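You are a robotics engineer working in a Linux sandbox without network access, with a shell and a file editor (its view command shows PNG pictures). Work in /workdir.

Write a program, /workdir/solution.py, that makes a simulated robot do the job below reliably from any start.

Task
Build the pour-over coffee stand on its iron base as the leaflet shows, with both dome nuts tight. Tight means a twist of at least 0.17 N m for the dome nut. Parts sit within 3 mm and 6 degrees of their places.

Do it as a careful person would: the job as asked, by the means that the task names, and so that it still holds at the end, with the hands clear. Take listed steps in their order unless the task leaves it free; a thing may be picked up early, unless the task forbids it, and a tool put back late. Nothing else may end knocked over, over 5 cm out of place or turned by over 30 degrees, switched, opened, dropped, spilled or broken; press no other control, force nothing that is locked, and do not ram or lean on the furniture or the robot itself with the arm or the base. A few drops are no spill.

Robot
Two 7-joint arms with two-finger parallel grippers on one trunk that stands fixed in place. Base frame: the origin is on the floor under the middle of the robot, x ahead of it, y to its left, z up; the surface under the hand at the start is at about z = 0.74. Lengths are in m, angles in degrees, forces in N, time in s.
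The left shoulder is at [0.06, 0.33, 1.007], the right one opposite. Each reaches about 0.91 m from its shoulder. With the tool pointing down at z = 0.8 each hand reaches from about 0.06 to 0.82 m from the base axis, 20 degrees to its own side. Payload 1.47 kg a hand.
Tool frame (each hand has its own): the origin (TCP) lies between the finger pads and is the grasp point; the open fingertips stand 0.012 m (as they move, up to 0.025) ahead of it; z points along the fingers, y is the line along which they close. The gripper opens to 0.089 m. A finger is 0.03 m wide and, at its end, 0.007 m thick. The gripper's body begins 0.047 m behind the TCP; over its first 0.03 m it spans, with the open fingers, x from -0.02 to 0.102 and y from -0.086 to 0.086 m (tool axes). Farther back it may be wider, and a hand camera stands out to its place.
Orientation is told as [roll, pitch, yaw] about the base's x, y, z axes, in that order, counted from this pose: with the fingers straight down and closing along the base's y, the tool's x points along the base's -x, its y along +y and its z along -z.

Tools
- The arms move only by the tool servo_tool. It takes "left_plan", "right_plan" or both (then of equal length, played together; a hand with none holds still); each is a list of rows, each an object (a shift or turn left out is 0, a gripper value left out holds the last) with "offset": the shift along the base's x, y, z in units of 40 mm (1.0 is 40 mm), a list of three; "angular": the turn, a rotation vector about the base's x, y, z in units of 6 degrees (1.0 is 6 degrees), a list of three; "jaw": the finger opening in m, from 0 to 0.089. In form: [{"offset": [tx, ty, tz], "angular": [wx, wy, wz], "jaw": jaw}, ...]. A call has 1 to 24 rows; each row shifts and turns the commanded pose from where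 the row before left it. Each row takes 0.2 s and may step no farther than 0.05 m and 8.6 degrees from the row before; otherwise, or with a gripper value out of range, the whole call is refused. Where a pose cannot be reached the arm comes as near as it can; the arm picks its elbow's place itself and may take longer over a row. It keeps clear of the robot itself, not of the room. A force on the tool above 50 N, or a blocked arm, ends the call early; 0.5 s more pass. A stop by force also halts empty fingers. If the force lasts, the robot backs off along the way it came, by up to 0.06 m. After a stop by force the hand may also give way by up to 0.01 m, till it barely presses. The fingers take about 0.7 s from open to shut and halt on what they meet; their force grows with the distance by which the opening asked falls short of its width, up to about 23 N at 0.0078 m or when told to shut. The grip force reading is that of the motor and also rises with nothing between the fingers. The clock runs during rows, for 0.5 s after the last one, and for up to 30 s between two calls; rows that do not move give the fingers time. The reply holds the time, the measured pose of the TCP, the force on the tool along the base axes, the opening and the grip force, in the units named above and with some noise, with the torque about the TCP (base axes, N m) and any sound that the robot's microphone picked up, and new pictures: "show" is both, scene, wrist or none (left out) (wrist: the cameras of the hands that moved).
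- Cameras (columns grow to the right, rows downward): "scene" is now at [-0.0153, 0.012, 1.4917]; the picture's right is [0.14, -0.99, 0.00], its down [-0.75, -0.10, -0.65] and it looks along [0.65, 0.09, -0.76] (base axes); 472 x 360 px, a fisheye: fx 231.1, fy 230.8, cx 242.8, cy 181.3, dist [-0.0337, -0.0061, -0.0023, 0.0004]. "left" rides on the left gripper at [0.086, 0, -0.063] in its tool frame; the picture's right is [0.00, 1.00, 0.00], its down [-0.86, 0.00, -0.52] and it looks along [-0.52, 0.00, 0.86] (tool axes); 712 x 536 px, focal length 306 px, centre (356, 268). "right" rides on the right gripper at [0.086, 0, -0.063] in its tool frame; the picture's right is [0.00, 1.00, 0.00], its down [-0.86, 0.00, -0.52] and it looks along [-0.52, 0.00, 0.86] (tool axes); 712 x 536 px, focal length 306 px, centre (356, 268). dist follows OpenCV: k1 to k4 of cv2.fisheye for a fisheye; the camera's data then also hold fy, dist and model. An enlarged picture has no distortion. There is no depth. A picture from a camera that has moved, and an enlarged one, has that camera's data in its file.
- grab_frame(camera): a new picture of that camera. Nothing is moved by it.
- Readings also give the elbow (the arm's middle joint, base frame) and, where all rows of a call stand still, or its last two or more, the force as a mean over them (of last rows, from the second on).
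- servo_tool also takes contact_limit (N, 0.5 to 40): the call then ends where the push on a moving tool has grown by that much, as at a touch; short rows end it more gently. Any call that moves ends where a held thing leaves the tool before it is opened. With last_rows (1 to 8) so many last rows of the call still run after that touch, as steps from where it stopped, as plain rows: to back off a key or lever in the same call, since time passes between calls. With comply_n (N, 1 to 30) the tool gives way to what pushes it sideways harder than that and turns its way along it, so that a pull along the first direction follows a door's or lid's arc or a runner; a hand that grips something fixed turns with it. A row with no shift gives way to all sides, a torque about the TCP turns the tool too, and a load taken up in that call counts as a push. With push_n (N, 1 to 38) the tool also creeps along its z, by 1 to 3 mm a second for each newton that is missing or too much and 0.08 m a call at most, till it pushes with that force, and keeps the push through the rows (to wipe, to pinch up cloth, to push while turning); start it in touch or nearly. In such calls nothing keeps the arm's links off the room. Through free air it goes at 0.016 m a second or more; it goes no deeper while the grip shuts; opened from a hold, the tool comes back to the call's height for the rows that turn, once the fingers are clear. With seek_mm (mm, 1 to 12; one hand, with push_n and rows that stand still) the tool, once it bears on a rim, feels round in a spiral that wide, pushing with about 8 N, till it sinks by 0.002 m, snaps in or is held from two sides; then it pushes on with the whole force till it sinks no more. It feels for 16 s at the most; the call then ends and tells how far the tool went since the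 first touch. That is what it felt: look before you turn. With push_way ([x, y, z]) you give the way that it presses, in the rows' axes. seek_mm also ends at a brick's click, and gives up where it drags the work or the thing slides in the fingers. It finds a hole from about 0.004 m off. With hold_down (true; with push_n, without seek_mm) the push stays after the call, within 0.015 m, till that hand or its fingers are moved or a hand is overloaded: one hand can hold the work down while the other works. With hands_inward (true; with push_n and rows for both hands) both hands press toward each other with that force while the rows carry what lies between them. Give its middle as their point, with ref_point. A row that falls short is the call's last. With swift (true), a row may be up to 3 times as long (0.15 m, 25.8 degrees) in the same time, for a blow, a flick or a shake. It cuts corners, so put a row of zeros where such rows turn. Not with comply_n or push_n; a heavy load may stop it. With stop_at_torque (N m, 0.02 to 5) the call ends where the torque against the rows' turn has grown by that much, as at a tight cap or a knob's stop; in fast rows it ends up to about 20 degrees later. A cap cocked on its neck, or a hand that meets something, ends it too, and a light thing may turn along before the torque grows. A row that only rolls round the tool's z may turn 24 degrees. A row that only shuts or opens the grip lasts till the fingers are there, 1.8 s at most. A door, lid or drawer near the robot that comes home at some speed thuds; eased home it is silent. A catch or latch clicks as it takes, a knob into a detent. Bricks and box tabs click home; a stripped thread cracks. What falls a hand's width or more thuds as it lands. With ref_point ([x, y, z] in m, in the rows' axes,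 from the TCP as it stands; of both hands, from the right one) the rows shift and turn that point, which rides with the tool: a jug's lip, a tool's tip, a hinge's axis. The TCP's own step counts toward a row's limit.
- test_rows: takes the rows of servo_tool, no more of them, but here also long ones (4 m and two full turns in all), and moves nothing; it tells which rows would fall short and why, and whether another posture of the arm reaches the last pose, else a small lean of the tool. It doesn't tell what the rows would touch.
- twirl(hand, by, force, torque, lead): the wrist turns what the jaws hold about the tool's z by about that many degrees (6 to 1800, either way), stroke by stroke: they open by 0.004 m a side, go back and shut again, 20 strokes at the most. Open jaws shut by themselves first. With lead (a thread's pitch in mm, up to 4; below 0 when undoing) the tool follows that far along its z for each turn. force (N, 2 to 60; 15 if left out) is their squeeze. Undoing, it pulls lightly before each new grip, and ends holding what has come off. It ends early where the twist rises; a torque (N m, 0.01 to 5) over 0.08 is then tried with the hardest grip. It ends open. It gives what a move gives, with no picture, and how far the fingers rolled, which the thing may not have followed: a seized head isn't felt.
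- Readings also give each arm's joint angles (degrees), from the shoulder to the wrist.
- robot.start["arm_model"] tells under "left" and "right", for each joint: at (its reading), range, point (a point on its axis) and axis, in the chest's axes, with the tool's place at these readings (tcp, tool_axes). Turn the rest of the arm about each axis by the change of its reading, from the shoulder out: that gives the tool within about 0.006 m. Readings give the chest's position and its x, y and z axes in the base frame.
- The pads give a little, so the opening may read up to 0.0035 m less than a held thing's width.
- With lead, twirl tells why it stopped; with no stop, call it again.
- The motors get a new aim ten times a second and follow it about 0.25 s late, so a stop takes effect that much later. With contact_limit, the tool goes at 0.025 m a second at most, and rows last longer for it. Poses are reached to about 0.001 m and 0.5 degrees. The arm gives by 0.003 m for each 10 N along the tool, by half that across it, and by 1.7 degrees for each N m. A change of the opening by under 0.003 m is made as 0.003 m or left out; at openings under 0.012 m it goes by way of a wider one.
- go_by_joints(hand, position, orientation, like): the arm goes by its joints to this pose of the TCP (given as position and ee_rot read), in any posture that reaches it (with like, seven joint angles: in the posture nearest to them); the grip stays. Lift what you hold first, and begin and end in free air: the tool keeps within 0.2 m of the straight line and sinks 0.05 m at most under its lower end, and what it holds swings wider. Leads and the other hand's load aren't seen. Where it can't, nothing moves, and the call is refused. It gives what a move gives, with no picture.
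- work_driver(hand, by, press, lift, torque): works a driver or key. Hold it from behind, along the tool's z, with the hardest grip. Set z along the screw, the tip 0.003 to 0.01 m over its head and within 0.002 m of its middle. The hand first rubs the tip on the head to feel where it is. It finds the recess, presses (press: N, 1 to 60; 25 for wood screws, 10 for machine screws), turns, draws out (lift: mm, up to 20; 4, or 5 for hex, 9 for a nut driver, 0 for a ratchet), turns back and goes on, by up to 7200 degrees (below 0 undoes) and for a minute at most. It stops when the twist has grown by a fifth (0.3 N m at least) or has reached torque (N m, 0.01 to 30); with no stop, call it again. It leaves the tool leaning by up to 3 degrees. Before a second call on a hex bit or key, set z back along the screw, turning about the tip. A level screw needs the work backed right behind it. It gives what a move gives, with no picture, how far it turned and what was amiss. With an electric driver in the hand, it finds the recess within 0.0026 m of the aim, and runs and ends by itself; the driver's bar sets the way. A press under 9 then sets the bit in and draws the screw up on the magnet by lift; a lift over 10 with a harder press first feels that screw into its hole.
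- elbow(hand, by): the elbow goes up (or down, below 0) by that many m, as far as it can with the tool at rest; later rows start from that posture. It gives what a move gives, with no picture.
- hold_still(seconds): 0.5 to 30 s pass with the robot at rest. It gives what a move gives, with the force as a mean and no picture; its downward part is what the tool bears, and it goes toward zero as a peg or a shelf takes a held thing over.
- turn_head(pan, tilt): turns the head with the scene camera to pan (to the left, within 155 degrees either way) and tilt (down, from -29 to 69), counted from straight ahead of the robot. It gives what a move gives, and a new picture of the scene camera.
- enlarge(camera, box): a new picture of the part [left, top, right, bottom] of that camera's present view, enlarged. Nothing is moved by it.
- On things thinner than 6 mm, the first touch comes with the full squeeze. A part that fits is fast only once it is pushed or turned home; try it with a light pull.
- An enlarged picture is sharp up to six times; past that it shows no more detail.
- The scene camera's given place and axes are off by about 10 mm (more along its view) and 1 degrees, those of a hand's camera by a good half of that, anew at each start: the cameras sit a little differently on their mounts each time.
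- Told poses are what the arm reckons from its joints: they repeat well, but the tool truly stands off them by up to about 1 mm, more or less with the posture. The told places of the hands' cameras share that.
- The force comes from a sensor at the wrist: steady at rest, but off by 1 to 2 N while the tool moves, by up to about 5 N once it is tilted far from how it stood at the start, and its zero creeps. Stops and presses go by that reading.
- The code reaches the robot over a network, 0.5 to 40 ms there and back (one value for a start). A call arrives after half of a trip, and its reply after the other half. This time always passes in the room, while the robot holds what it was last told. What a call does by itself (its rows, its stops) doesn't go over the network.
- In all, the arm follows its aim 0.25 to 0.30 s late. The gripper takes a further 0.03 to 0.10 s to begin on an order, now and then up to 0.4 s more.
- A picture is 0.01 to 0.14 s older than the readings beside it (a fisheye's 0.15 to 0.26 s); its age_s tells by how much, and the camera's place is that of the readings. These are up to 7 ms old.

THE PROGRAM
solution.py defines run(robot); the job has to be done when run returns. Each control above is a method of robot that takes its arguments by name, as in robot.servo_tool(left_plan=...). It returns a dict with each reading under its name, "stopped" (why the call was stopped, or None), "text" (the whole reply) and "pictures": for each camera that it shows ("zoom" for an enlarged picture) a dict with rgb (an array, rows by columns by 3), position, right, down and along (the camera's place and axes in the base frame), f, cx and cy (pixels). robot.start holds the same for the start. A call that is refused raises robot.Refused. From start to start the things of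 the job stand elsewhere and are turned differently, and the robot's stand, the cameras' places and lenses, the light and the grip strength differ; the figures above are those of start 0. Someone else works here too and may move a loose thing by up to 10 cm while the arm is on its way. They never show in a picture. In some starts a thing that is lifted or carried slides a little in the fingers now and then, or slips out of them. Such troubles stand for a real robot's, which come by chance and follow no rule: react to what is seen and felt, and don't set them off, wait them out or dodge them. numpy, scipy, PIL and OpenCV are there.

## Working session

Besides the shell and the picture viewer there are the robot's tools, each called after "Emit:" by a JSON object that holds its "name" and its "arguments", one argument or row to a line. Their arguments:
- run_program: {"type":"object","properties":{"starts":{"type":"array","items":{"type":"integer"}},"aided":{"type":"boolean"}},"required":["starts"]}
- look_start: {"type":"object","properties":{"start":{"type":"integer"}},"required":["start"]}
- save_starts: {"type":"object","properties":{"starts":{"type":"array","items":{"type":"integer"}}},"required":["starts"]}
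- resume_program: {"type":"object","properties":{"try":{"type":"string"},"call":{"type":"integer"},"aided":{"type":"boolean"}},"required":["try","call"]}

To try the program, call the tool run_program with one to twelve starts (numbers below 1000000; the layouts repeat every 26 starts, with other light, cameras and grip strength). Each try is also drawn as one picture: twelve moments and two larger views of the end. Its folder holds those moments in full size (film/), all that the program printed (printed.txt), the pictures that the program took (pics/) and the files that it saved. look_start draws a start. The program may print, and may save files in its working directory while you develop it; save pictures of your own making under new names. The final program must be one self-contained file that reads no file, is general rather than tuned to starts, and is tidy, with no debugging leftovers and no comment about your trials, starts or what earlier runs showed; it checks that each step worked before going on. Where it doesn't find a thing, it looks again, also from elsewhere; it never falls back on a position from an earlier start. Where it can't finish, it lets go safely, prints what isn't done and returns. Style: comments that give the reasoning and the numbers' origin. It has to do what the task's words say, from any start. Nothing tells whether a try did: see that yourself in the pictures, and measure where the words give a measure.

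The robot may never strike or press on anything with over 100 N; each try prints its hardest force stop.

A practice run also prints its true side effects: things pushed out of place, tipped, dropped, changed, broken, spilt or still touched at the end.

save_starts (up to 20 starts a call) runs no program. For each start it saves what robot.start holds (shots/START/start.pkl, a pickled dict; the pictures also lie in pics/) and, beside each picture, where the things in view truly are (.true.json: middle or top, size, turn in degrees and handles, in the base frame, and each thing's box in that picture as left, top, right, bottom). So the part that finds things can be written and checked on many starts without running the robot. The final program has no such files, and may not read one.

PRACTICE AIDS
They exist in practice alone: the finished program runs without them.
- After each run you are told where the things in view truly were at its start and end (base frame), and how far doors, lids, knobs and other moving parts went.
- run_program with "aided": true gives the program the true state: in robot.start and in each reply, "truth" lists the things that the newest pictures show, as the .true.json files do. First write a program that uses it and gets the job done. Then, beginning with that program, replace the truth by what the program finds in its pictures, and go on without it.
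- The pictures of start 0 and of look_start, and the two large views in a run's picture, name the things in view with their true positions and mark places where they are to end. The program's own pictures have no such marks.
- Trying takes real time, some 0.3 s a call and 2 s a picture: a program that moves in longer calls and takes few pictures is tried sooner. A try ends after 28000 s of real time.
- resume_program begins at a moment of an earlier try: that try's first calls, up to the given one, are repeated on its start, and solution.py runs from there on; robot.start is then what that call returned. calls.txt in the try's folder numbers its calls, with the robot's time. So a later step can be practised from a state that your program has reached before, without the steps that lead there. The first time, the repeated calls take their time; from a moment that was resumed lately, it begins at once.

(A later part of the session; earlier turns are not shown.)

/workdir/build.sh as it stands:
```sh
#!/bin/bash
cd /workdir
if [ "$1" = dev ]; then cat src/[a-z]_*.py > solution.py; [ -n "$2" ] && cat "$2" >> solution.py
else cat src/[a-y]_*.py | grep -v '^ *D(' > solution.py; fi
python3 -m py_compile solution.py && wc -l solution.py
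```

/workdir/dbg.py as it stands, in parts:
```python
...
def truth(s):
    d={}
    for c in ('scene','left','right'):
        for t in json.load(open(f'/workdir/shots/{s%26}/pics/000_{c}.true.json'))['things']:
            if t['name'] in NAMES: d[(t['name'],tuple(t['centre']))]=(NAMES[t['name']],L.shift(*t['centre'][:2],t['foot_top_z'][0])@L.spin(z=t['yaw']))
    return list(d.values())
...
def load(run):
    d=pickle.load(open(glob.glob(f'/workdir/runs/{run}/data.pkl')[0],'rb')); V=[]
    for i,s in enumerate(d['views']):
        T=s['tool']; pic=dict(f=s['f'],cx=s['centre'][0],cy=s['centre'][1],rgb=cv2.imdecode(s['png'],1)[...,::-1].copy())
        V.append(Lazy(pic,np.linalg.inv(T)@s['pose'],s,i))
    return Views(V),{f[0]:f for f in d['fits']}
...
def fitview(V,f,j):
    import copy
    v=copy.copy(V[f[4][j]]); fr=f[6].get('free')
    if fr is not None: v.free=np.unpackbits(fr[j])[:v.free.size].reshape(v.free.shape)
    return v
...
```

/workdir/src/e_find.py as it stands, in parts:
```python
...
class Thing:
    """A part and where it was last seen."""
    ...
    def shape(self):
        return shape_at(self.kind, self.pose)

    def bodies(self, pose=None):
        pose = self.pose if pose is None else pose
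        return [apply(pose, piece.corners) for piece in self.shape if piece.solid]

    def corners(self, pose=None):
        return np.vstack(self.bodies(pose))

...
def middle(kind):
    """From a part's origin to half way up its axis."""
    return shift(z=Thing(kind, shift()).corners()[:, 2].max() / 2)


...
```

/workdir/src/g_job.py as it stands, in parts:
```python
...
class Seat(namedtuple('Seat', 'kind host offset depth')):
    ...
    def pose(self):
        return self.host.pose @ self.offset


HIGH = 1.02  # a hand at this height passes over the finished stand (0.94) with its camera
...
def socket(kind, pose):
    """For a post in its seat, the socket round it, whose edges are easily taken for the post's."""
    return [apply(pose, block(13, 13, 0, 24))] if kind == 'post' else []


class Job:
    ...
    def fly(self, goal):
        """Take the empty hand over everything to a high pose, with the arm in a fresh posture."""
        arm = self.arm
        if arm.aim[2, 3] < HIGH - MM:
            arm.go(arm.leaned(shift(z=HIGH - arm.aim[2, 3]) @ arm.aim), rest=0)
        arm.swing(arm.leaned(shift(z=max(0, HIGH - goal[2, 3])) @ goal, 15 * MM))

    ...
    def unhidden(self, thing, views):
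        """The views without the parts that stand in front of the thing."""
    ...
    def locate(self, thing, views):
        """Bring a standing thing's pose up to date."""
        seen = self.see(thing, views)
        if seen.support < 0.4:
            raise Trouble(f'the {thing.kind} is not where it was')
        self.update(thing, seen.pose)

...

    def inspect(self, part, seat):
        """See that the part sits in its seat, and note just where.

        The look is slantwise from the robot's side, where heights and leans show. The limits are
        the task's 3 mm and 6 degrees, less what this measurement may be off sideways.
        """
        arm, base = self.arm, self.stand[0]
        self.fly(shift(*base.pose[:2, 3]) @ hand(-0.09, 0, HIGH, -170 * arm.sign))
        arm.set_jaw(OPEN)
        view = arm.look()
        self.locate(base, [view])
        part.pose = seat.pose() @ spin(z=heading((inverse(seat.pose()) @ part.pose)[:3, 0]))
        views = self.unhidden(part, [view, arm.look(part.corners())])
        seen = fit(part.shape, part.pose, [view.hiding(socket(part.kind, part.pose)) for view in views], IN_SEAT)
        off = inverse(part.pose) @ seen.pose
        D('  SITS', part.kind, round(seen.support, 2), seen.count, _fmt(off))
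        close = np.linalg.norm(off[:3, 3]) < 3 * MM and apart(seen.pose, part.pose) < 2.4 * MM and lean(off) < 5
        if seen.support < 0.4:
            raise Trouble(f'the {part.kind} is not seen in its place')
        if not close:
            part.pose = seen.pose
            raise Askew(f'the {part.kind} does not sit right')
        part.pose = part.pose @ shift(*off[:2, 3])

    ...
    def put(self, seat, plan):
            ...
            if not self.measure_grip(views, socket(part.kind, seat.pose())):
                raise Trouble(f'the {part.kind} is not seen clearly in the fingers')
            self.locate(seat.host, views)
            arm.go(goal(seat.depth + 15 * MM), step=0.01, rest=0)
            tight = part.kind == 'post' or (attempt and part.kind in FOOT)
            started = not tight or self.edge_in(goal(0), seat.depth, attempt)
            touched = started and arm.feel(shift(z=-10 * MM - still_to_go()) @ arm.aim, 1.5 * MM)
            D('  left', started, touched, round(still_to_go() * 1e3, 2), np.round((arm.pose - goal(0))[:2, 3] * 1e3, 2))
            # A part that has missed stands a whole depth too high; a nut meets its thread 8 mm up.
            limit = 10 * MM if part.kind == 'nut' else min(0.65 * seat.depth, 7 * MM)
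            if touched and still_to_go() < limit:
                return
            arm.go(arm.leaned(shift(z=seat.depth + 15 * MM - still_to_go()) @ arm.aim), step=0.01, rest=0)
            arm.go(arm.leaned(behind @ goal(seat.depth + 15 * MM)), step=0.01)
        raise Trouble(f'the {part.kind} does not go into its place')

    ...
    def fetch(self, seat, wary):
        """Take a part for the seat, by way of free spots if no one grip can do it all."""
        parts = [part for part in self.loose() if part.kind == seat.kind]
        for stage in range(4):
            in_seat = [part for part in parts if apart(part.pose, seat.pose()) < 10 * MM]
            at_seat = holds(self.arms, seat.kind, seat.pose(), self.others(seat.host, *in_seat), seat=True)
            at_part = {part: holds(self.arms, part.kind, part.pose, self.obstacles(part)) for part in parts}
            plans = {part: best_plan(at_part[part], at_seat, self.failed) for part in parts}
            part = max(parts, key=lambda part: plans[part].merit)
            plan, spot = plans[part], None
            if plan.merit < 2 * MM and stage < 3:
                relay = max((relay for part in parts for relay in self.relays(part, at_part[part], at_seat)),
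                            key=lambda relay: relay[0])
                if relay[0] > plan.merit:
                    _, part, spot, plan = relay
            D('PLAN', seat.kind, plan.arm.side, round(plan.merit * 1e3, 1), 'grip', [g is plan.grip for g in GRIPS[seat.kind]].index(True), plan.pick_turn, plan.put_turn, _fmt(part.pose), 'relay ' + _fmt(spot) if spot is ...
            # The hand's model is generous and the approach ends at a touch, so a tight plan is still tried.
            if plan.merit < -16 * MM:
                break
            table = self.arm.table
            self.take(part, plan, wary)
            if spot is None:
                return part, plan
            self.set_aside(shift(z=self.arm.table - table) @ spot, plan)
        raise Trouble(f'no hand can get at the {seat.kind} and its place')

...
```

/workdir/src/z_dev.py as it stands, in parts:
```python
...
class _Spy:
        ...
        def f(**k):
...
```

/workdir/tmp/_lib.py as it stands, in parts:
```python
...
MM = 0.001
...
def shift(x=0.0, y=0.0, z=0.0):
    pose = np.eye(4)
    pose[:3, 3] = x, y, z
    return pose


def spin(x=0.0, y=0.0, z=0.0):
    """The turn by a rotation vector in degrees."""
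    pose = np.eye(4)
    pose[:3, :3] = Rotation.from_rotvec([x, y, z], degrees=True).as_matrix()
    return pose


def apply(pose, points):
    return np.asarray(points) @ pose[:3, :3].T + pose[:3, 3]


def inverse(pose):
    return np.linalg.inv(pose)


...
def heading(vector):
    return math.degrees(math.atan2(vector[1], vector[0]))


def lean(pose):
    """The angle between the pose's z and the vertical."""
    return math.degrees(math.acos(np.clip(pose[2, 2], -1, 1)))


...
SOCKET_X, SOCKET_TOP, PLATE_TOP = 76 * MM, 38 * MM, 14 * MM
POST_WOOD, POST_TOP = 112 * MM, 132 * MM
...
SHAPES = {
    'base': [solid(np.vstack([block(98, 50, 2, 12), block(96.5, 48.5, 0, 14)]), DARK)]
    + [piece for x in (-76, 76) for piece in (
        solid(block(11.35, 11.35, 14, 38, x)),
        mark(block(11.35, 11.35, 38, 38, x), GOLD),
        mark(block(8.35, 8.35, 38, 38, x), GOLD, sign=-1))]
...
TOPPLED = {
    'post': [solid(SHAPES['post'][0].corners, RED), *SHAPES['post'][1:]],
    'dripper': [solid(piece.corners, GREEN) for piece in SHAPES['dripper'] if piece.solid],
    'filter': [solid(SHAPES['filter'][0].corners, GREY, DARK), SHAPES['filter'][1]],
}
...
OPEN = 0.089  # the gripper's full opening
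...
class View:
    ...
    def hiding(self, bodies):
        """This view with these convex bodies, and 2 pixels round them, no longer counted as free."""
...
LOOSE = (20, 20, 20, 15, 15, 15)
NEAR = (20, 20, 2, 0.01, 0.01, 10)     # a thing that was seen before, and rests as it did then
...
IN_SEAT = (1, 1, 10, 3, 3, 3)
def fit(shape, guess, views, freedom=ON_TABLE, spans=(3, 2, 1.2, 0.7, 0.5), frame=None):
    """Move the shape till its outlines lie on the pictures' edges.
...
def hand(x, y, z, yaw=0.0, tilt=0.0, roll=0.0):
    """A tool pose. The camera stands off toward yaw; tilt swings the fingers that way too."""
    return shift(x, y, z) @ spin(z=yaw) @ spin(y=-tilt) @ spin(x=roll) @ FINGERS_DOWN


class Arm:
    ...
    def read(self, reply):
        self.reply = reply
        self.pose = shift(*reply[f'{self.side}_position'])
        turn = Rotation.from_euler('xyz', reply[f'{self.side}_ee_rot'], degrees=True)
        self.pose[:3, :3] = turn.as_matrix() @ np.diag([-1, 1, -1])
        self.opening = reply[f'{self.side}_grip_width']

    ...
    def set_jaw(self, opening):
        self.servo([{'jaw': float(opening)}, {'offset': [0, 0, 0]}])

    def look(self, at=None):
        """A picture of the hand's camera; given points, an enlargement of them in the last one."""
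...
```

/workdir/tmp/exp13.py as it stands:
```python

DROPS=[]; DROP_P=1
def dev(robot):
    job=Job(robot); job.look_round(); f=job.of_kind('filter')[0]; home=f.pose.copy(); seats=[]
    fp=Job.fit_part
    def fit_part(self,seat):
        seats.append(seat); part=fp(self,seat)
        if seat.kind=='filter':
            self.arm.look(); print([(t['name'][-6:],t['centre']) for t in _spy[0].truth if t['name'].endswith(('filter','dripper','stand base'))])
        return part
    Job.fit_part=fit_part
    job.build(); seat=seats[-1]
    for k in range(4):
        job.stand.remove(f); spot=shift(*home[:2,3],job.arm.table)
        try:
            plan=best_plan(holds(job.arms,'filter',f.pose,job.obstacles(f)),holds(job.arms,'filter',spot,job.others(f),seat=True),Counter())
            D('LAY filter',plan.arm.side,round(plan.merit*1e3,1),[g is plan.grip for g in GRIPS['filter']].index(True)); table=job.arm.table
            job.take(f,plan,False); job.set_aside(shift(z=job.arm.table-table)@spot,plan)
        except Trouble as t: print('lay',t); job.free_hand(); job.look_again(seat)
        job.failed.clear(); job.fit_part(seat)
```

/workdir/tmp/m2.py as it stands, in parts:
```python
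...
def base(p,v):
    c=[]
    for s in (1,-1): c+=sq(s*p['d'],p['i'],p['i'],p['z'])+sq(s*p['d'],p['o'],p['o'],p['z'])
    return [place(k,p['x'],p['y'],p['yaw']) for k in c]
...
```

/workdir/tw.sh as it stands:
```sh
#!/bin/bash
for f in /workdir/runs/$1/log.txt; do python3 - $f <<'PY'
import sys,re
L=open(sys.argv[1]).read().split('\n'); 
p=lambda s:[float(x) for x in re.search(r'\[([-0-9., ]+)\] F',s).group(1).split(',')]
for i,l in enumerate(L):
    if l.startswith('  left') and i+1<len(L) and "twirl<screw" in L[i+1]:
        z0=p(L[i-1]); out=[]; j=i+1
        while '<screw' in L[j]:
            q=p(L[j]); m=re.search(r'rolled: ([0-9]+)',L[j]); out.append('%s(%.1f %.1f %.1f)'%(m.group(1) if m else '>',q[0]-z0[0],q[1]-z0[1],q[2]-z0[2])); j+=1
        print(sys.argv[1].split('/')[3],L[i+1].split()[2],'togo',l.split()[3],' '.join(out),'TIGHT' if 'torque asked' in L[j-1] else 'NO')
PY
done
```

```bash
cd /workdir && ls runs/035_start2 runs/025_start13; cat runs/035_start2/printed.txt; grep -c . runs/035_start2/calls.txt; tail -3 runs/035_start2/calls.txt | cut -c1-200; python3 - <<'EOF'
import json
t=json.load(open('shots/2/pics/000_scene.true.json'))['things'][0]; print(t)
EOF
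grep -B9 "SITS filter" runs/035_start2/log.txt | head -10 | cut -c1-200
```

```text
runs/025_start13:
calls.txt
film
film.png
printed.txt
solution.py

runs/035_start2:
calls.txt
data.pkl
film
film.png
log.txt
printed.txt
solution.py
[('d base', [0.67, 0.042, 0.759]), ('ripper', [0.67, 0.042, 0.895]), ('filter', [0.67, 0.042, 0.91])]
Fitting the filter: a part slipped out of the right hand.
[('d base', [0.67, 0.042, 0.759]), ('ripper', [0.67, 0.041, 0.895]), ('filter', [0.672, 0.04, 0.91])]
lay the filter is not between the fingers
[('d base', [0.67, 0.042, 0.759]), ('ripper', [0.67, 0.041, 0.895]), ('filter', [0.67, 0.041, 0.91])]
[('d base', [0.67, 0.042, 0.759]), ('ripper', [0.669, 0.042, 0.895]), ('filter', [0.669, 0.041, 0.91])]
538
536 1100.2 s grab_frame
537 1100.3 s enlarge
538 1100.3 s grab_frame
{'name': 'iron stand base', 'centre': [0.67, 0.042, 0.759], 'size': [0.196, 0.1, 0.038], 'yaw': -88.0, 'tilt': 0, 'foot_top_z': [0.74, 0.778], 'box': [204, 161, 248, 181]}
  left True True -0.74 [ 0.42 -0.18]
306 t771 R _sv<set_jaw  [622.3, 41.2, 953.8] F [-0.1, -0.2, 0.2] T [0.01, -0.04, 0.0] jaw 18.2/0 q [28, 28, 10, 86, -22, 49, -41]  
307 t772 R _sv<release  [612.9, 41.0, 977.6] F [-0.4, -0.5, -0.1] T [0.05, -0.08, 0.02] jaw 18.2/0 q [29, 26, 10, 86, -21, 52, -41]  
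308 t772 R _sv<release  [613.4, 41.0, 986.3] F [-0.6, -0.5, 0.0] T [0.04, -0.11, 0.01] jaw 18.2/0 q [28, 25, 10, 85, -21, 53, -42]  
309 t774 R _sv<fly  [613.5, 40.6, 1020.4] F [-0.3, -0.5, -0.1] T [0.05, -0.07, 0.02] jaw 18.2/0 q [28, 25, 11, 81, -20, 58, -44]  
310 t776 R swing<fly  [580.6, 42.2, 1020.1] F [-0.3, -0.2, 0.2] T [0.05, -0.03, -0.01] jaw 18.2/0 q [34, 36, 2, 57, -1, 86, -133]  
311 t778 R _sv<set_jaw  [580.6, 42.1, 1020.0] F [-0.4, -0.3, 0.3] T [0.06, -0.04, 0.0] jaw 88.8/0 q [34, 36, 2, 57, -1, 86, -133]  
  fit#146 locate/see base v[77] sup 0.98 n 132 moved [ 0.2  0.6 -0.3] (671.5 41.3 738.4) yaw 91.6 lean 0.0
  fit#147 fit_part/inspect filter v[77, 78] sup 0.93 n 587 moved [-1.7  0.5  0.3] (669.8 41.8 877.3) yaw 91.6 lean 0.2
  SITS filter 0.93 587 (0.6 1.7 0.3) yaw 0.4 lean 0.2
```

```bash
cd /workdir && cat > tmp/t23.py <<'EOF'
import sys; sys.path.insert(0,'/workdir')
from dbg import *
from lib import *
import re,ast
E=[]
for run in sorted(glob.glob('runs/033*/data.pkl')+glob.glob('runs/035*/data.pkl')):
    run=run.split('/')[1]; log=open(f'runs/{run}/log.txt').read().split('\n'); V,F=load(run)
    pr=[dict(ast.literal_eval(l)) for l in open(f'runs/{run}/printed.txt') if l.startswith('[(')]
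    for i,l in enumerate(log):
        if not l.startswith('  SITS filter'): continue
        if log[i+1].startswith('TROUBLE'):
            t=next(x for x in log[i:] if x.startswith('TRUE')); tf=ast.literal_eval(t[5:])
            if not tf or not pr and 0: continue
            tf=np.array(tf[0][0][:2])
        else:
            if not pr: continue
            tf=np.array(pr.pop(0)['filter'][:2])
        start=int(run.split('start')[1]); tb=[T for k,T in truth(start) if k=='base'][0]
        n=int(log[i-1].split('#')[1].split()[0]); f=F[n]; fb=F[n-1]; base=fb[7]; v=V[f[4][0]]
        filt=Thing('filter',f[7]); br=Thing('bridge',base@shift(z=PLATE_TOP+POST_WOOD)); dr=Thing('dripper',br.pose@shift(z=-4*MM))
        nuts=[Thing('nut',br.pose@shift(x,0,8*MM)) for x in(-.076,.076)]
        vv=v.hiding(filt.bodies()+dr.bodies()+[b for t in nuts for b in t.bodies()])
        b=fit(br.shape,br.pose,[vv],NEAR)
        d=fit(TOPPLED['dripper'],dr.pose,[V[k].hiding(filt.bodies()) for k in f[4]],NEAR)
        tr=(tf-tb[:2,3])*1e3; e=[(f[7]-r)[:2,3]*1e3-tr for r in(base,b.pose,d.pose)]; E.append(e)
        print(run,tr.round(),[x.round(1).tolist() for x in e],round(b.support,2),b.count,round((b.pose-br.pose)[2,3]*1e3,1),round(d.support,2),d.count)
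E=np.array(E); print(E.mean(0).round(2).tolist(),np.sqrt((E**2).sum(2).mean(0)).round(2))
EOF
python3 tmp/t23.py
```

```text
033_start2 [-3.  1.] [[-0.3, -0.2], [0.6, -0.6], [1.6, -1.0]] 0.96 100 0.1 0.81 161
033_start2 [0. 0.] [[-0.6, 0.3], [-0.3, -0.0], [0.8, -0.2]] 0.97 109 0.1 0.75 183
033_start2 [-3.  1.] [[-0.0, -0.2], [0.2, -0.3], [1.1, -0.8]] 0.98 100 -0.0 0.81 163
033_start2 [-1.  0.] [[0.3, 0.1], [0.5, -0.2], [1.9, -0.3]] 0.97 107 0.0 0.79 184
033_start2 [0. 1.] [[-1.2, -0.3], [-0.8, -0.5], [0.4, -0.9]] 0.94 101 -0.1 0.78 172
033_start5 [-2.  2.] [[-0.1, -0.2], [0.4, -0.5], [1.0, -0.8]] 0.95 104 0.1 0.75 172
033_start5 [0. 3.] [[-1.3, -0.3], [-1.5, -0.8], [-1.3, -1.4]] 0.96 107 -0.1 0.85 177
033_start5 [ 0. -2.] [[-0.6, 0.2], [-0.2, -0.2], [-0.0, 0.2]] 0.99 105 -0.2 0.79 177
033_start5 [-2.  1.] [[-0.2, 0.2], [0.5, -0.2], [1.1, -0.3]] 0.99 104 -0.1 0.77 170
033_start5 [0. 1.] [[-1.3, -0.4], [-0.9, -0.9], [-0.1, -0.9]] 0.97 105 -0.1 0.75 175
033_start5 [-2.  1.] [[-0.1, -0.1], [0.4, -0.5], [1.2, -0.7]] 0.99 105 -0.1 0.76 171
033_start5 [-2.  2.] [[-0.1, 0.2], [0.5, -0.0], [0.8, -0.4]] 0.96 105 -0.0 0.8 171
033_start5 [-1.  2.] [[-0.8, -0.0], [-0.5, -0.4], [-0.3, -1.0]] 0.94 108 -0.2 0.8 174
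033_start5 [ 1. -1.] [[-1.1, 0.1], [-1.0, -0.2], [-1.7, -0.3]] 0.98 103 -0.1 0.75 181
033_start5 [-1.  2.] [[-0.8, -0.3], [-0.2, -0.7], [0.0, -1.1]] 0.94 104 -0.1 0.73 172
033_start5 [-2.  1.] [[-0.2, -0.2], [0.2, -0.5], [0.6, -1.0]] 0.95 110 -0.1 0.78 171
033_start6 [-1.  2.] [[-0.5, -0.6], [-0.8, -0.4], [-0.2, -0.8]] 0.98 103 -0.2 0.81 174
033_start6 [-3.  1.] [[0.4, -0.1], [0.7, 0.1], [1.5, -0.3]] 0.96 100 0.1 0.77 164
033_start6 [0. 1.] [[-0.9, -0.3], [-1.1, 0.0], [-0.2, -0.4]] 0.98 104 -0.2 0.79 180
033_start6 [-3.  0.] [[0.3, 0.3], [-0.1, 0.6], [0.7, 0.4]] 0.95 97 -0.0 0.85 163
033_start6 [-1.  0.] [[-0.5, 0.5], [-0.7, 0.8], [-0.1, 0.3]] 0.96 99 0.0 0.81 169
033_start6 [-3. -1.] [[0.2, 0.4], [0.4, 0.5], [1.0, 0.4]] 0.98 101 0.1 0.86 162
033_start6 [-1.  2.] [[-0.3, -0.5], [-0.6, -0.2], [-0.1, -0.5]] 0.96 105 -0.2 0.8 179
035_start10 [1. 1.] [[-1.4, 0.0], [-1.5, -0.6], [-2.3, -0.4]] 0.98 108 -0.2 0.66 181
035_start10 [1. 0.] [[-1.6, 0.0], [-1.5, -0.5], [-1.8, -0.4]] 0.98 111 -0.2 0.69 183
035_start10 [ 0. -1.] [[-1.2, 0.4], [-1.0, -0.2], [-1.0, 0.3]] 1.0 109 -0.1 0.72 183
035_start10 [0. 0.] [[-0.6, -0.3], [-0.6, -0.8], [-0.3, -0.4]] 1.0 112 -0.4 0.73 182
035_start2 [0. 0.] [[-1.7, 0.5], [-1.8, 0.5], [-0.6, -0.1]] 0.95 103 -0.1 0.79 172
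035_start2 [ 2. -2.] [[-1.9, 0.1], [-1.9, 0.1], [-1.5, 0.6]] 0.93 99 0.0 0.85 181
035_start2 [ 0. -1.] [[-1.2, 0.1], [-1.2, 0.2], [-0.9, 0.8]] 0.98 103 -0.1 0.81 177
035_start2 [-1. -1.] [[-0.9, 0.2], [-0.9, 0.4], [-0.1, 0.4]] 0.97 101 -0.0 0.82 172
035_start6 [-1.  1.] [[-0.2, -0.2], [-0.5, -0.1], [0.1, -0.6]] 0.95 96 -0.1 0.76 170
035_start6 [0. 0.] [[-1.1, -0.4], [-1.4, -0.2], [-0.4, -0.1]] 0.99 103 0.0 0.9 179
035_start6 [0. 0.] [[-0.5, 0.4], [-0.7, 0.5], [-0.3, 0.1]] 0.97 97 0.1 0.78 173
035_start6 [2. 1.] [[-1.0, -0.3], [-1.2, -0.2], [-1.0, -0.6]] 0.96 98 0.1 0.79 179
[[-0.66, -0.02], [-0.53, -0.16], [-0.01, -0.34]] [0.94 1.01 1.19]
```

```bash
cd /workdir && python3 - <<'EOF'
s=open('tmp/t23.py').read()
a=s.index("        filt=Thing"); 
s=s[:a]+'''        views=[fitview(V,f,j) for j in range(2)]; tr=(tf-tb[:2,3])*1e3
        g=f[3]; P=[fit(SHAPES['filter'],g,views,fr).pose for fr in (IN_SEAT,(5,5,10,3,3,3),(5,5,10,.3,.3,3),(5,5,.3,.3,.3,3),(5,5,.01,.01,.01,3))]
        E.append([np.r_[((p@shift(z=.032))-base)[:2,3]*1e3,tr,(p-g)[2,3]*1e3,lean(p)] for p in P]+[np.r_[(P[0]-base)[:2,3]*1e3,tr,0,0]])
E=np.array(E)
for k in range(E.shape[1]):
    e=E[:,k]; d=e[:,:2]-e[:,2:4]; print(k,'bias',d.mean(0).round(2),'sd',d.std(0).round(2),'slope',[round(np.polyfit(e[:,2+j],e[:,j],1)[0],2) for j in(0,1)],'z %.2f+-%.2f lean %.2f'%(e[:,4].mean(),e[:,4].std(),e[:,5].mean()))
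'''
open('tmp/t24.py','w').write(s)
EOF
python3 tmp/t24.py
```

```text
0 bias [-0.73  0.02] sd [0.62 0.3 ] slope [np.float64(0.69), np.float64(0.88)] z 0.06+-0.39 lean 0.34
1 bias [-1.27  0.06] sd [0.52 0.31] slope [np.float64(0.92), np.float64(0.92)] z 0.46+-0.24 lean 0.22
2 bias [-1.36  0.06] sd [0.55 0.31] slope [np.float64(0.93), np.float64(0.92)] z 0.48+-0.24 lean 0.09
3 bias [-1.01  0.05] sd [0.53 0.3 ] slope [np.float64(0.93), np.float64(0.92)] z 0.19+-0.10 lean 0.14
4 bias [-0.79  0.05] sd [0.56 0.29] slope [np.float64(0.92), np.float64(0.93)] z 0.00+-0.00 lean 0.00
5 bias [-0.65 -0.02] sd [0.61 0.3 ] slope [np.float64(0.62), np.float64(0.85)] z 0.00+-0.00 lean 0.00
```

```bash
cd /workdir && cat > tmp/t25.py <<'EOF'
import sys; sys.path.insert(0,'/workdir')
from dbg import *
from lib import *
import re,ast,collections
E=collections.defaultdict(list); B=[]
for run in sorted(glob.glob('runs/019*/data.pkl')+glob.glob('runs/033*/data.pkl')+glob.glob('runs/035*/data.pkl')):
    run=run.split('/')[1]; log=open(f'runs/{run}/log.txt').read().split('\n'); V,F=load(run)
    start=int(run.split('start')[1]); tb=[T for k,T in truth(start) if k=='base'][0]; seen=0
    for i,l in enumerate(log):
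        if not l.startswith('  SITS'): continue
        kind=l.split()[1]
        if kind=='filter':
            seen+=1
            if seen>1: continue
        n=int(log[i-1].split('#')[1].split()[0]); f=F[n]; fb=F[n-1]; base=fb[7]
        views=[fitview(V,f,j) for j in range(2)]; g=f[3]
        p=fit(SHAPES[kind],g,views,(5,5,10,3,3,3)); h=middle(kind)
        nom=apply(base,apply(inverse(base),g[:3,3])*[kind in('post','nut'),0,1])
        E[kind].append(np.r_[((p.pose@h)[:3,3]-nom-h[:3,3])*1e3,lean(p.pose),((f[7]@h)[:3,3]-nom-h[:3,3])*1e3,(base-tb)[:3,3]*1e3])
for k,e in E.items():
    e=np.array(e); print('%-8s'%k,len(e),'wide',e[:,:4].mean(0).round(1),e[:,:4].std(0).round(1),'now',e[:,4:7].mean(0).round(1),e[:,4:7].std(0).round(1),'base-truth',e[:,7:].mean(0).round(1),e[:,7:].std(0).round(1))
EOF
python3 tmp/t25.py
```

```text
Traceback (most recent call last):
  File "/workdir/tmp/t25.py", line 16, in <module>
    views=[fitview(V,f,j) for j in range(2)]; g=f[3]
           ~~~~~~~^^^^^^^
  File "/workdir/dbg.py", line 58, in fitview
    v=copy.copy(V[f[4][j]]); fr=f[6].get('free')
                  ~~~~^^^
IndexError: list index out of range
```

```bash
cd /workdir && sed -i 's/for j in range(2)\]; g=f\[3\]/for j in range(len(f[4]))]; g=f[3]/; s/glob.glob(.runs.019\*.data.pkl.)+/glob.glob("runs\/02[0-4]*\/data.pkl")+/' tmp/t25.py && python3 tmp/t25.py
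```

```text
post     41 wide [-0.3  0.   0.6  0.1] [0.3 0.2 0.4 0.1] now [-0.1  0.   0.4] [0.2 0.3 0.3] base-truth [ 0.6  0.1 -1.3] [0.6 0.7 0.6]
beaker   21 wide [-0.9  0.2  1.3  0.2] [0.7 0.3 0.3 0.1] now [-0.7  0.2  1.1] [0.5 0.3 0.3] base-truth [ 0.7  0.3 -1.4] [0.6 1.  0.7]
bridge   19 wide [-0.3 -0.1  0.8  0.7] [0.4 0.5 0.3 0.1] now [-0.2 -0.1  0.6] [0.3 0.5 0.3] base-truth [ 0.8  0.3 -1.6] [0.6 0.7 0.7]
nut      36 wide [-1.5  0.5  3.4  0.5] [1.5 1.  2.4 0.2] now [-0.3  0.1  1.8] [0.2 0.4 0.9] base-truth [ 0.7  0.1 -1.2] [0.6 0.8 0.5]
dripper  17 wide [-0.3  0.6  0.6  0.4] [0.6 0.6 0.3 0.4] now [-0.3  0.5  0.6] [0.4 0.6 0.3] base-truth [ 0.8 -0.  -1.2] [0.7 0.7 0.5]
filter   12 wide [-1.5  1.1  0.7  0.1] [1.5 0.9 0.3 0.1] now [-1.2  1.1  0.5] [1.1 0.8 0.5] base-truth [ 0.9 -0.3 -1.4] [0.6 0.5 0.5]
```

```bash
cd /workdir && grep -h "SITS nut" runs/019*/log.txt runs/033*/log.txt runs/035*/log.txt | awk '{print $3,$4,$5,$6,$7,$11}' | tr '\n' ';'; echo; for k in post beaker bridge dripper; do grep -h "SITS $k" runs/02*/log.txt runs/03*/log.txt | tr -d '()' | awk -v k=$k '{n++; s=$3<s||!s?$3:s; r=sqrt($5*$5+$6*$6); if(r>m)m=r; z=$7<0?-$7:$7; if(z>mz)mz=z; if($11>ml)ml=$11} END{print k,n,"min sup",s,"max xy",m,"max z",mz,"max lean",ml}'; done
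```

```text
0.89 116 (-0.2 -0.1 0.9) 0.9;0.77 123 (0.0 0.1 0.3) 0.6;0.93 27 (0.1 0.1 0.4) 0.2;0.83 30 (-0.0 0.1 0.6) 0.1;0.91 135 (-0.1 0.0 0.7) 0.8;0.87 120 (0.2 0.2 0.5) 0.5;0.88 34 (-0.0 -0.0 0.6) 0.1;0.84 37 (0.0 -0.0 -0.4) 0.1;0.88 124 (-0.3 0.0 0.8) 0.8;0.81 129 (0.1 0.0 1.0) 0.7;0.9 31 (-0.2 -0.1 0.3) 0.2;0.73 33 (0.0 0.1 0.8) 0.1;0.79 131 (-0.0 -0.1 1.4) 0.7;0.86 121 (-0.1 0.1 0.4) 0.8;0.91 34 (0.0 -0.0 0.6) 0.1;0.77 35 (-0.0 0.0 -0.4) 0.0;0.85 131 (-0.2 0.0 1.1) 0.9;0.81 117 (-0.1 -0.0 1.2) 0.5;0.77 124 (0.0 -0.2 0.4) 0.9;0.87 126 (0.1 0.5 0.7) 0.2;0.84 127 (0.0 0.3 1.1) 0.5;0.89 115 (0.4 0.3 1.0) 0.8;0.82 125 (-0.1 0.1 1.4) 0.7;0.82 130 (-0.1 0.0 0.9) 0.7;0.83 121 (0.2 0.1 1.1) 0.4;0.77 118 (0.4 0.1 1.1) 0.7;0.79 124 (0.2 0.3 0.7) 1.4;0.81 123 (0.1 0.1 0.4) 0.7;0.91 114 (0.1 0.1 1.0) 0.9;0.78 125 (-0.2 0.0 0.9) 0.7;
post 41 min sup 0.89 max xy 0.583095 max z 0.9 max lean 0.4
beaker 21 min sup 0.81 max xy 1.64012 max z 1.7 max lean 0.5
bridge 19 min sup 0.96 max xy 1.16619 max z 1.3 max lean 0.9
dripper 17 min sup 0.72 max xy 1.34164 max z 1.4 max lean 1.0
```

```bash
cd /workdir && python3 - <<'EOF'
def sub(p,a,b):
    s=open(p).read(); assert s.count(a)==1,(p,a,s.count(a)); open(p,'w').write(s.replace(a,b))
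g='src/g_job.py'; s=open(g).read()
a=s.index('    def inspect('); b=s.index("        off = inverse(part.pose) @ seen.pose")
s=s[:a]+'''    def inspect(self, part, seat):
        """See that the part sits in its seat, and note just where.

        A slantwise look shows heights and leans, but is a millimetre unsure along its own way. So
        the cones, which have the most play, get a second look from the side. The limits are the
        task's 3 mm and 6 degrees, less what this measurement may be off sideways.
        """
        arm, base, views = self.arm, self.stand[0], []
        yaws, freedom = ((90, -170), LOOSE) if part.kind in ('dripper', 'filter') else ((-170,), IN_SEAT)
        part.pose = seat.pose() @ spin(z=heading((inverse(seat.pose()) @ part.pose)[:3, 0]))
        for yaw in yaws:
            self.fly(shift(*base.pose[:2, 3]) @ spin(z=yaw * arm.sign) @ hand(0.09, 0, HIGH))
            arm.set_jaw(OPEN)
            views += [arm.look(), arm.look(part.corners())]
        on_base = inverse(base.pose) @ part.pose
        self.locate(base, views[::2])
        part.pose = base.pose @ on_base
        views = [view.hiding(socket(part.kind, part.pose)) for view in self.unhidden(part, views)]
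        seen = fit(part.shape, part.pose, views, freedom)
'''+s[b:]
open(g,'w').write(s)
sub(g,'''            # A part that has missed stands a whole depth too high; a nut meets its thread 8 mm up.
            limit = 10 * MM if part.kind == 'nut' else min(0.65 * seat.depth, 7 * MM)
''','''            # A part that has missed stands a whole depth too high, and a nut meets its thread 8 mm up.
            # A filter that touches early has slid along its slanted wall, and thus sideways too.
            limit = {'nut': 10 * MM, 'filter': 3 * MM}.get(part.kind, min(0.65 * seat.depth, 7 * MM))
''')
EOF
(grep -v '^Job.screw = ' tmp/drop.py | sed '/^_ins=Job.inspect/,/^Job.inspect=_in2/d'; sed 's/range(4)/range(3)/' tmp/exp13.py) > tmp/x.py; ./build.sh dev tmp/x.py
```

```text
1754 solution.py
```

Emit:
{"name": "run_program", "arguments": {
  "starts": [5,0,7,11],
  "aided": true
}}

```text
start 5: the program ran to its end; ended at 1189 s after 573 calls; force stops 0; side effects: none; picture: runs/036_start5/film.png
truly, at the start (base frame, m): iron stand base middle [0.664, -0.065, 0.759], turned -87.0 degrees; walnut post middle [0.766, 0.08, 0.814], turned -92.0 degrees; walnut post middle [0.764, 0.02, 0.814], turned -92.0 degrees; glass beaker middle [0.597, 0.092, 0.786], turned -122.0 degrees; brass bridge middle [0.546, -0.056, 0.758], turned -85.0 degrees; teal dripper middle [0.452, -0.23, 0.773], turned -58.0 degrees; mesh filter middle [0.619, -0.272, 0.772], turned 93.0 degrees; dome nut middle [0.411, 0.019, 0.75], turned 74.0 degrees; dome nut middle [0.503, 0.128, 0.75], turned -67.0 degrees; bridge rest middle [0.546, -0.056, 0.747], turned -85.0 degrees; crank grip middle [0.565, -0.388, 0.758], turned -90.0 degrees; crank nut middle [0.645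, -0.378, 0.749], turned -90.0 degrees; crank spacer middle [0.645, -0.435, 0.744], turned -90.0 degrees; mill crank middle [0.565, -0.491, 0.751], turned -90.0 degrees; spoked bearing ring middle [0.725, -0.398, 0.75], turned -90.0 degrees
truly, at the end (base frame, m): iron stand base middle [0.664, -0.065, 0.759], turned -87.0 degrees; walnut post middle [0.668, -0.141, 0.82], turned -89.0 degrees; walnut post middle [0.66, 0.011, 0.82], turned -89.0 degrees; glass beaker middle [0.665, -0.065, 0.8], turned -77.0 degrees; brass bridge middle [0.664, -0.065, 0.87], turned -87.0 degrees; teal dripper middle [0.663, -0.065, 0.895], turned -10.0 degrees; mesh filter middle [0.664, -0.065, 0.91], turned 89.0 degrees; dome nut middle [0.668, -0.141, 0.884], turned 27.0 degrees; dome nut middle [0.66, 0.011, 0.884], turned -86.0 degrees; bridge rest middle [0.546, -0.056, 0.747], turned -85.0 degrees; brown carton back bottom flap middle [0.436, 0.57, 0.751], turned to 0.0 degrees (shut 90.0, open 0.0); brown carton front bottom flap middle [0.436, 0.71, 0.742], turned to 0.0 degrees (shut 90.0, open 0.0); post holder middle [0.765, 0.05, 0.756], turned -92.0 degrees; brown carton left bottom flap middle [0.44, 0.74, 0.748], turned to 0.0 degrees (shut 90.0, open 0.0); brown carton back wall middle [0.525, 0.57, 0.751], turned to 178.0 degrees (shut 90.0, open 0.0); brown carton left wall middle [0.525, 0.74, 0.748], turned to 2.0 degrees (shut 90.0, open 0.0)
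truly, parts that move: brown carton right top flap turns from 90 (shut) to 0 (open) degrees: -0 at the start, -0 to -0 on the way, -0 at the end; brown carton back top flap turns from 90 (shut) to 0 (open) degrees: 0 at the start, 0 to 0 on the way, 0 at the end; brown carton right wall turns from 90 (shut) to 0 (open) degrees: 2 at the start, 2 to 2 on the way, 2 at the end; brown carton back bottom flap turns from 90 (shut) to 0 (open) degrees: 0 at the start, 0 to 0 on the way, 0 at the end; brown carton right bottom flap turns from 90 (shut) to 0 (open) degrees: -0 at the start, -0 to -0 on the way, -0 at the end; brown carton front bottom flap turns from 90 (shut) to 0 (open) degrees: 0 at the start, 0 to 0 on the way, 0 at the end; brown carton left bottom flap turns from 90 (shut) to 0 (open) degrees: 0 at the start, 0 to 0 on the way, 0 at the end; brown carton back wall turns from 90 (shut) to 0 (open) degrees: 178 at the start, 178 to 178 on the way, 178 at the end
[('d base', [0.664, -0.065, 0.759]), ('ripper', [0.664, -0.065, 0.895]), ('filter', [0.664, -0.063, 0.91])]
Fitting the filter: a part slipped out of the right hand.
[('d base', [0.664, -0.065, 0.759]), ('ripper', [0.664, -0.065, 0.895]), ('filter', [0.665, -0.067, 0.91])]
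Fitting the filter: the filter is not where it was.
[('d base', [0.664, -0.065, 0.759]), ('ripper', [0.664, -0.066, 0.895]), ('filter', [0.665, -0.065, 0.91])]
[('d base', [0.664, -0.065, 0.759]), ('ripper', [0.663, -0.065, 0.895]), ('filter', [0.664, -0.065, 0.91])]

start 0: the program ran to its end; ended at 1099 s after 520 calls; force stops 0; side effects: none; picture: runs/036_start0/film.png
truly, at the start (base frame, m): iron stand base middle [0.67, 0.043, 0.759], turned -90.0 degrees; walnut post middle [0.772, 0.073, 0.814], turned -86.0 degrees; walnut post middle [0.776, 0.013, 0.814], turned -86.0 degrees; glass beaker middle [0.444, 0.188, 0.786], turned -141.0 degrees; brass bridge middle [0.554, 0.095, 0.758], turned -89.0 degrees; teal dripper middle [0.614, -0.131, 0.773], turned 18.0 degrees; mesh filter middle [0.739, -0.156, 0.772], turned -85.0 degrees; dome nut middle [0.717, 0.225, 0.75], turned 173.0 degrees; dome nut middle [0.694, 0.175, 0.75], turned -122.0 degrees; crank grip middle [0.565, -0.288, 0.758], turned -90.0 degrees; bridge rest middle [0.554, 0.095, 0.747], turned -89.0 degrees; crank nut middle [0.645, -0.278, 0.749], turned -90.0 degrees; red tape gun middle [0.569, 0.454, 0.769], turned 10.0 degrees; mill crank middle [0.565, -0.391, 0.751], turned -90.0 degrees; crank spacer middle [0.645, -0.335, 0.744], turned -90.0 degrees; spoked bearing ring middle [0.725, -0.298, 0.75], turned -90.0 degrees
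truly, at the end (base frame, m): iron stand base middle [0.67, 0.043, 0.759], turned -90.0 degrees; walnut post middle [0.669, 0.119, 0.82], turned -92.0 degrees; walnut post middle [0.67, -0.033, 0.82], turned -92.0 degrees; glass beaker middle [0.67, 0.043, 0.8], turned 173.0 degrees; brass bridge middle [0.669, 0.044, 0.87], turned -90.0 degrees; teal dripper middle [0.669, 0.043, 0.895], turned 49.0 degrees; mesh filter middle [0.668, 0.044, 0.91], turned 0.0 degrees; dome nut middle [0.67, -0.033, 0.884], turned 78.0 degrees; dome nut middle [0.669, 0.119, 0.884], turned 109.0 degrees; bridge rest middle [0.554, 0.095, 0.747], turned -89.0 degrees; brown carton back bottom flap middle [0.436, 0.67, 0.751], turned to 0.0 degrees (shut 90.0, open 0.0); post holder middle [0.775, 0.043, 0.756], turned -86.0 degrees; brown carton back wall middle [0.525, 0.67, 0.751], turned to 178.0 degrees (shut 90.0, open 0.0); brown carton front bottom flap middle [0.436, 0.81, 0.742], turned to 0.0 degrees (shut 90.0, open 0.0); leaflet middle [0.924, 0.035, 0.873], turned -90.0 degrees; brown carton left bottom flap middle [0.44, 0.84, 0.748], turned to 0.0 degrees (shut 90.0, open 0.0)
truly, parts that move: brown carton back bottom flap turns from 90 (shut) to 0 (open) degrees: 0 at the start, 0 to 0 on the way, 0 at the end; brown carton right bottom flap turns from 90 (shut) to 0 (open) degrees: -0 at the start, -0 to -0 on the way, -0 at the end; brown carton back wall turns from 90 (shut) to 0 (open) degrees: 178 at the start, 178 to 178 on the way, 178 at the end; brown carton right wall turns from 90 (shut) to 0 (open) degrees: 2 at the start, 2 to 2 on the way, 2 at the end; brown carton front bottom flap turns from 90 (shut) to 0 (open) degrees: 0 at the start, 0 to 0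 on the way, 0 at the end; brown carton left bottom flap turns from 90 (shut) to 0 (open) degrees: 0 at the start, 0 to 0 on the way, 0 at the end; brown carton back top flap turns from 90 (shut) to 0 (open) degrees: 0 at the start, 0 to 0 on the way, 0 at the end; brown carton left wall turns from 90 (shut) to 0 (open) degrees: 2 at the start, 2 to 2 on the way, 2 at the end
[('d base', [0.67, 0.043, 0.759]), ('ripper', [0.669, 0.043, 0.895]), ('filter', [0.67, 0.045, 0.91])]
[('d base', [0.67, 0.043, 0.759]), ('ripper', [0.67, 0.044, 0.895]), ('filter', [0.67, 0.045, 0.91])]
[('d base', [0.67, 0.043, 0.759]), ('ripper', [0.669, 0.044, 0.895]), ('filter', [0.669, 0.045, 0.91])]
[('d base', [0.67, 0.043, 0.759]), ('ripper', [0.669, 0.043, 0.895]), ('filter', [0.668, 0.044, 0.91])]

start 7: the program ran to its end; ended at 982 s after 457 calls; force stops 0; side effects: none; picture: runs/036_start7/film.png
truly, at the start (base frame, m): iron stand base middle [0.663, 0.022, 0.759], turned -86.0 degrees; walnut post middle [0.763, 0.017, 0.814], turned -90.0 degrees; walnut post middle [0.763, -0.043, 0.814], turned -90.0 degrees; glass beaker middle [0.491, 0.196, 0.786], turned -43.0 degrees; brass bridge middle [0.553, 0.031, 0.758], turned -89.0 degrees; teal dripper middle [0.609, -0.163, 0.773], turned -144.0 degrees; mesh filter middle [0.751, -0.197, 0.772], turned -102.0 degrees; dome nut middle [0.449, 0.073, 0.75], turned -108.0 degrees; dome nut middle [0.393, 0.169, 0.75], turned -114.0 degrees; crank grip middle [0.565, -0.288, 0.758], turned -90.0 degrees; bridge rest middle [0.553, 0.031, 0.747], turned -89.0 degrees; crank nut middle [0.645, -0.278, 0.749], turned -90.0 degrees; mill crank middle [0.565, -0.391, 0.751], turned -90.0 degrees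; crank spacer middle [0.645, -0.335, 0.744], turned -90.0 degrees; red tape gun middle [0.569, 0.454, 0.769], turned 10.0 degrees; grind setting ring middle [0.645, -0.4, 0.75], turned -90.0 degrees
truly, at the end (base frame, m): iron stand base middle [0.663, 0.022, 0.759], turned -86.0 degrees; walnut post middle [0.668, -0.053, 0.82], turned -88.0 degrees; walnut post middle [0.658, 0.098, 0.82], turned -178.0 degrees; glass beaker middle [0.664, 0.022, 0.8], turned -87.0 degrees; brass bridge middle [0.663, 0.022, 0.87], turned -86.0 degrees; teal dripper middle [0.662, 0.022, 0.895], turned -126.0 degrees; mesh filter middle [0.662, 0.023, 0.91], turned -114.0 degrees; dome nut middle [0.668, -0.053, 0.884], turned -155.0 degrees; dome nut middle [0.658, 0.098, 0.884], turned -116.0 degrees; bridge rest middle [0.553, 0.031, 0.747], turned -89.0 degrees; brown carton back bottom flap middle [0.436, 0.67, 0.751], turned to 0.0 degrees (shut 90.0, open 0.0); post holder middle [0.763, -0.013, 0.756], turned -90.0 degrees; brown carton back wall middle [0.525, 0.67, 0.751], turned to 178.0 degrees (shut 90.0, open 0.0); brown carton front bottom flap middle [0.436, 0.81, 0.742], turned to 0.0 degrees (shut 90.0, open 0.0); brown carton left bottom flap middle [0.44, 0.84, 0.748], turned to 0.0 degrees (shut 90.0, open 0.0); leaflet middle [0.921, 0.039, 0.873], turned -89.0 degrees
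truly, parts that move: brown carton back bottom flap turns from 90 (shut) to 0 (open) degrees: 0 at the start, 0 to 0 on the way, 0 at the end; brown carton right bottom flap turns from 90 (shut) to 0 (open) degrees: -0 at the start, -0 to -0 on the way, -0 at the end; brown carton back wall turns from 90 (shut) to 0 (open) degrees: 178 at the start, 178 to 178 on the way, 178 at the end; brown carton right wall turns from 90 (shut) to 0 (open) degrees: 2 at the start, 2 to 2 on the way, 2 at the end; brown carton front bottom flap turns from 90 (shut) to 0 (open) degrees: 0 at the start, 0 to 0 on the way, 0 at the end; brown carton left bottom flap turns from 90 (shut) to 0 (open) degrees: 0 at the start, 0 to 0 on the way, 0 at the end; brown carton back top flap turns from 90 (shut) to 0 (open) degrees: 0 at the start, 0 to 0 on the way, 0 at the end
[('d base', [0.663, 0.022, 0.759]), ('ripper', [0.662, 0.022, 0.895]), ('filter', [0.663, 0.023, 0.91])]
[('d base', [0.663, 0.022, 0.759]), ('ripper', [0.662, 0.022, 0.895]), ('filter', [0.663, 0.021, 0.91])]
[('d base', [0.663, 0.022, 0.759]), ('ripper', [0.662, 0.022, 0.895]), ('filter', [0.662, 0.023, 0.91])]
[('d base', [0.663, 0.022, 0.759]), ('ripper', [0.662, 0.022, 0.895]), ('filter', [0.662, 0.023, 0.91])]

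start 11: the program ran to its end; ended at 966 s after 457 calls; force stops 0; side effects: none; picture: runs/036_start11/film.png
truly, at the start (base frame, m): iron stand base middle [0.657, -0.051, 0.759], turned 86.0 degrees; walnut post middle [0.773, -0.002, 0.814], turned -95.0 degrees; walnut post middle [0.768, -0.062, 0.814], turned -95.0 degrees; glass beaker middle [0.705, 0.121, 0.786], turned 126.0 degrees; brass bridge middle [0.536, -0.107, 0.758], turned -82.0 degrees; teal dripper middle [0.526, -0.285, 0.773], turned -166.0 degrees; mesh filter middle [0.722, -0.226, 0.772], turned -104.0 degrees; dome nut middle [0.443, -0.024, 0.75], turned 47.0 degrees; dome nut middle [0.472, 0.128, 0.75], turned -30.0 degrees; bridge rest middle [0.536, -0.107, 0.747], turned -82.0 degrees; red tape gun middle [0.569, 0.354, 0.769], turned 10.0 degrees; crank grip middle [0.565, -0.388, 0.758], turned -90.0 degrees; crank nut middle [0.645, -0.378, 0.749], turned -90.0 degrees; crank spacer middle [0.645, -0.435, 0.744], turned -90.0 degrees; post holder middle [0.771, -0.032, 0.756], turned -95.0 degrees; mill crank middle [0.565, -0.491, 0.751], turned -90.0 degrees
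truly, at the end (base frame, m): iron stand base middle [0.657, -0.051, 0.759], turned 86.0 degrees; walnut post middle [0.652, -0.127, 0.82], turned -95.0 degrees; walnut post middle [0.662, 0.025, 0.82], turned 174.0 degrees; glass beaker middle [0.657, -0.052, 0.8], turned 94.0 degrees; brass bridge middle [0.657, -0.051, 0.87], turned -93.0 degrees; teal dripper middle [0.657, -0.051, 0.895], turned -124.0 degrees; mesh filter middle [0.659, -0.052, 0.91], turned 175.0 degrees; dome nut middle [0.662, 0.025, 0.884], turned 49.0 degrees; dome nut middle [0.652, -0.127, 0.884], turned -89.0 degrees; bridge rest middle [0.536, -0.107, 0.747], turned -82.0 degrees; brown carton back bottom flap middle [0.436, 0.57, 0.751], turned to 0.0 degrees (shut 90.0, open 0.0); post holder middle [0.771, -0.032, 0.756], turned -95.0 degrees; brown carton front bottom flap middle [0.436, 0.71, 0.742], turned to 0.0 degrees (shut 90.0, open 0.0); brown carton left bottom flap middle [0.44, 0.74, 0.748], turned to 0.0 degrees (shut 90.0, open 0.0); brown carton back wall middle [0.525, 0.57, 0.751], turned to 178.0 degrees (shut 90.0, open 0.0); brown carton left wall middle [0.525, 0.74, 0.748], turned to 2.0 degrees (shut 90.0, open 0.0)
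truly, parts that move: brown carton right top flap turns from 90 (shut) to 0 (open) degrees: -0 at the start, -0 to -0 on the way, -0 at the end; brown carton right wall turns from 90 (shut) to 0 (open) degrees: 2 at the start, 2 to 2 on the way, 2 at the end; brown carton back top flap turns from 90 (shut) to 0 (open) degrees: 0 at the start, 0 to 0 on the way, 0 at the end; brown carton back bottom flap turns from 90 (shut) to 0 (open) degrees: 0 at the start, 0 to 0 on the way, 0 at the end; brown carton right bottom flap turns from 90 (shut) to 0 (open) degrees: -0 at the start, -0 to -0 on the way, -0 at the end; brown carton front bottom flap turns from 90 (shut) to 0 (open) degrees: 0 at the start, 0 to 0 on the way, 0 at the end; brown carton left bottom flap turns from 90 (shut) to 0 (open) degrees: 0 at the start, 0 to 0 on the way, 0 at the end; brown carton back wall turns from 90 (shut) to 0 (open) degrees: 178 at the start, 178 to 178 on the way, 178 at the end
[('d base', [0.657, -0.051, 0.759]), ('ripper', [0.657, -0.051, 0.895]), ('filter', [0.658, -0.052, 0.91])]
[('d base', [0.657, -0.051, 0.759]), ('ripper', [0.657, -0.051, 0.895]), ('filter', [0.658, -0.053, 0.91])]
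[('d base', [0.657, -0.051, 0.759]), ('ripper', [0.657, -0.051, 0.895]), ('filter', [0.657, -0.052, 0.91])]
[('d base', [0.657, -0.051, 0.759]), ('ripper', [0.657, -0.051, 0.895]), ('filter', [0.659, -0.052, 0.91])]
```

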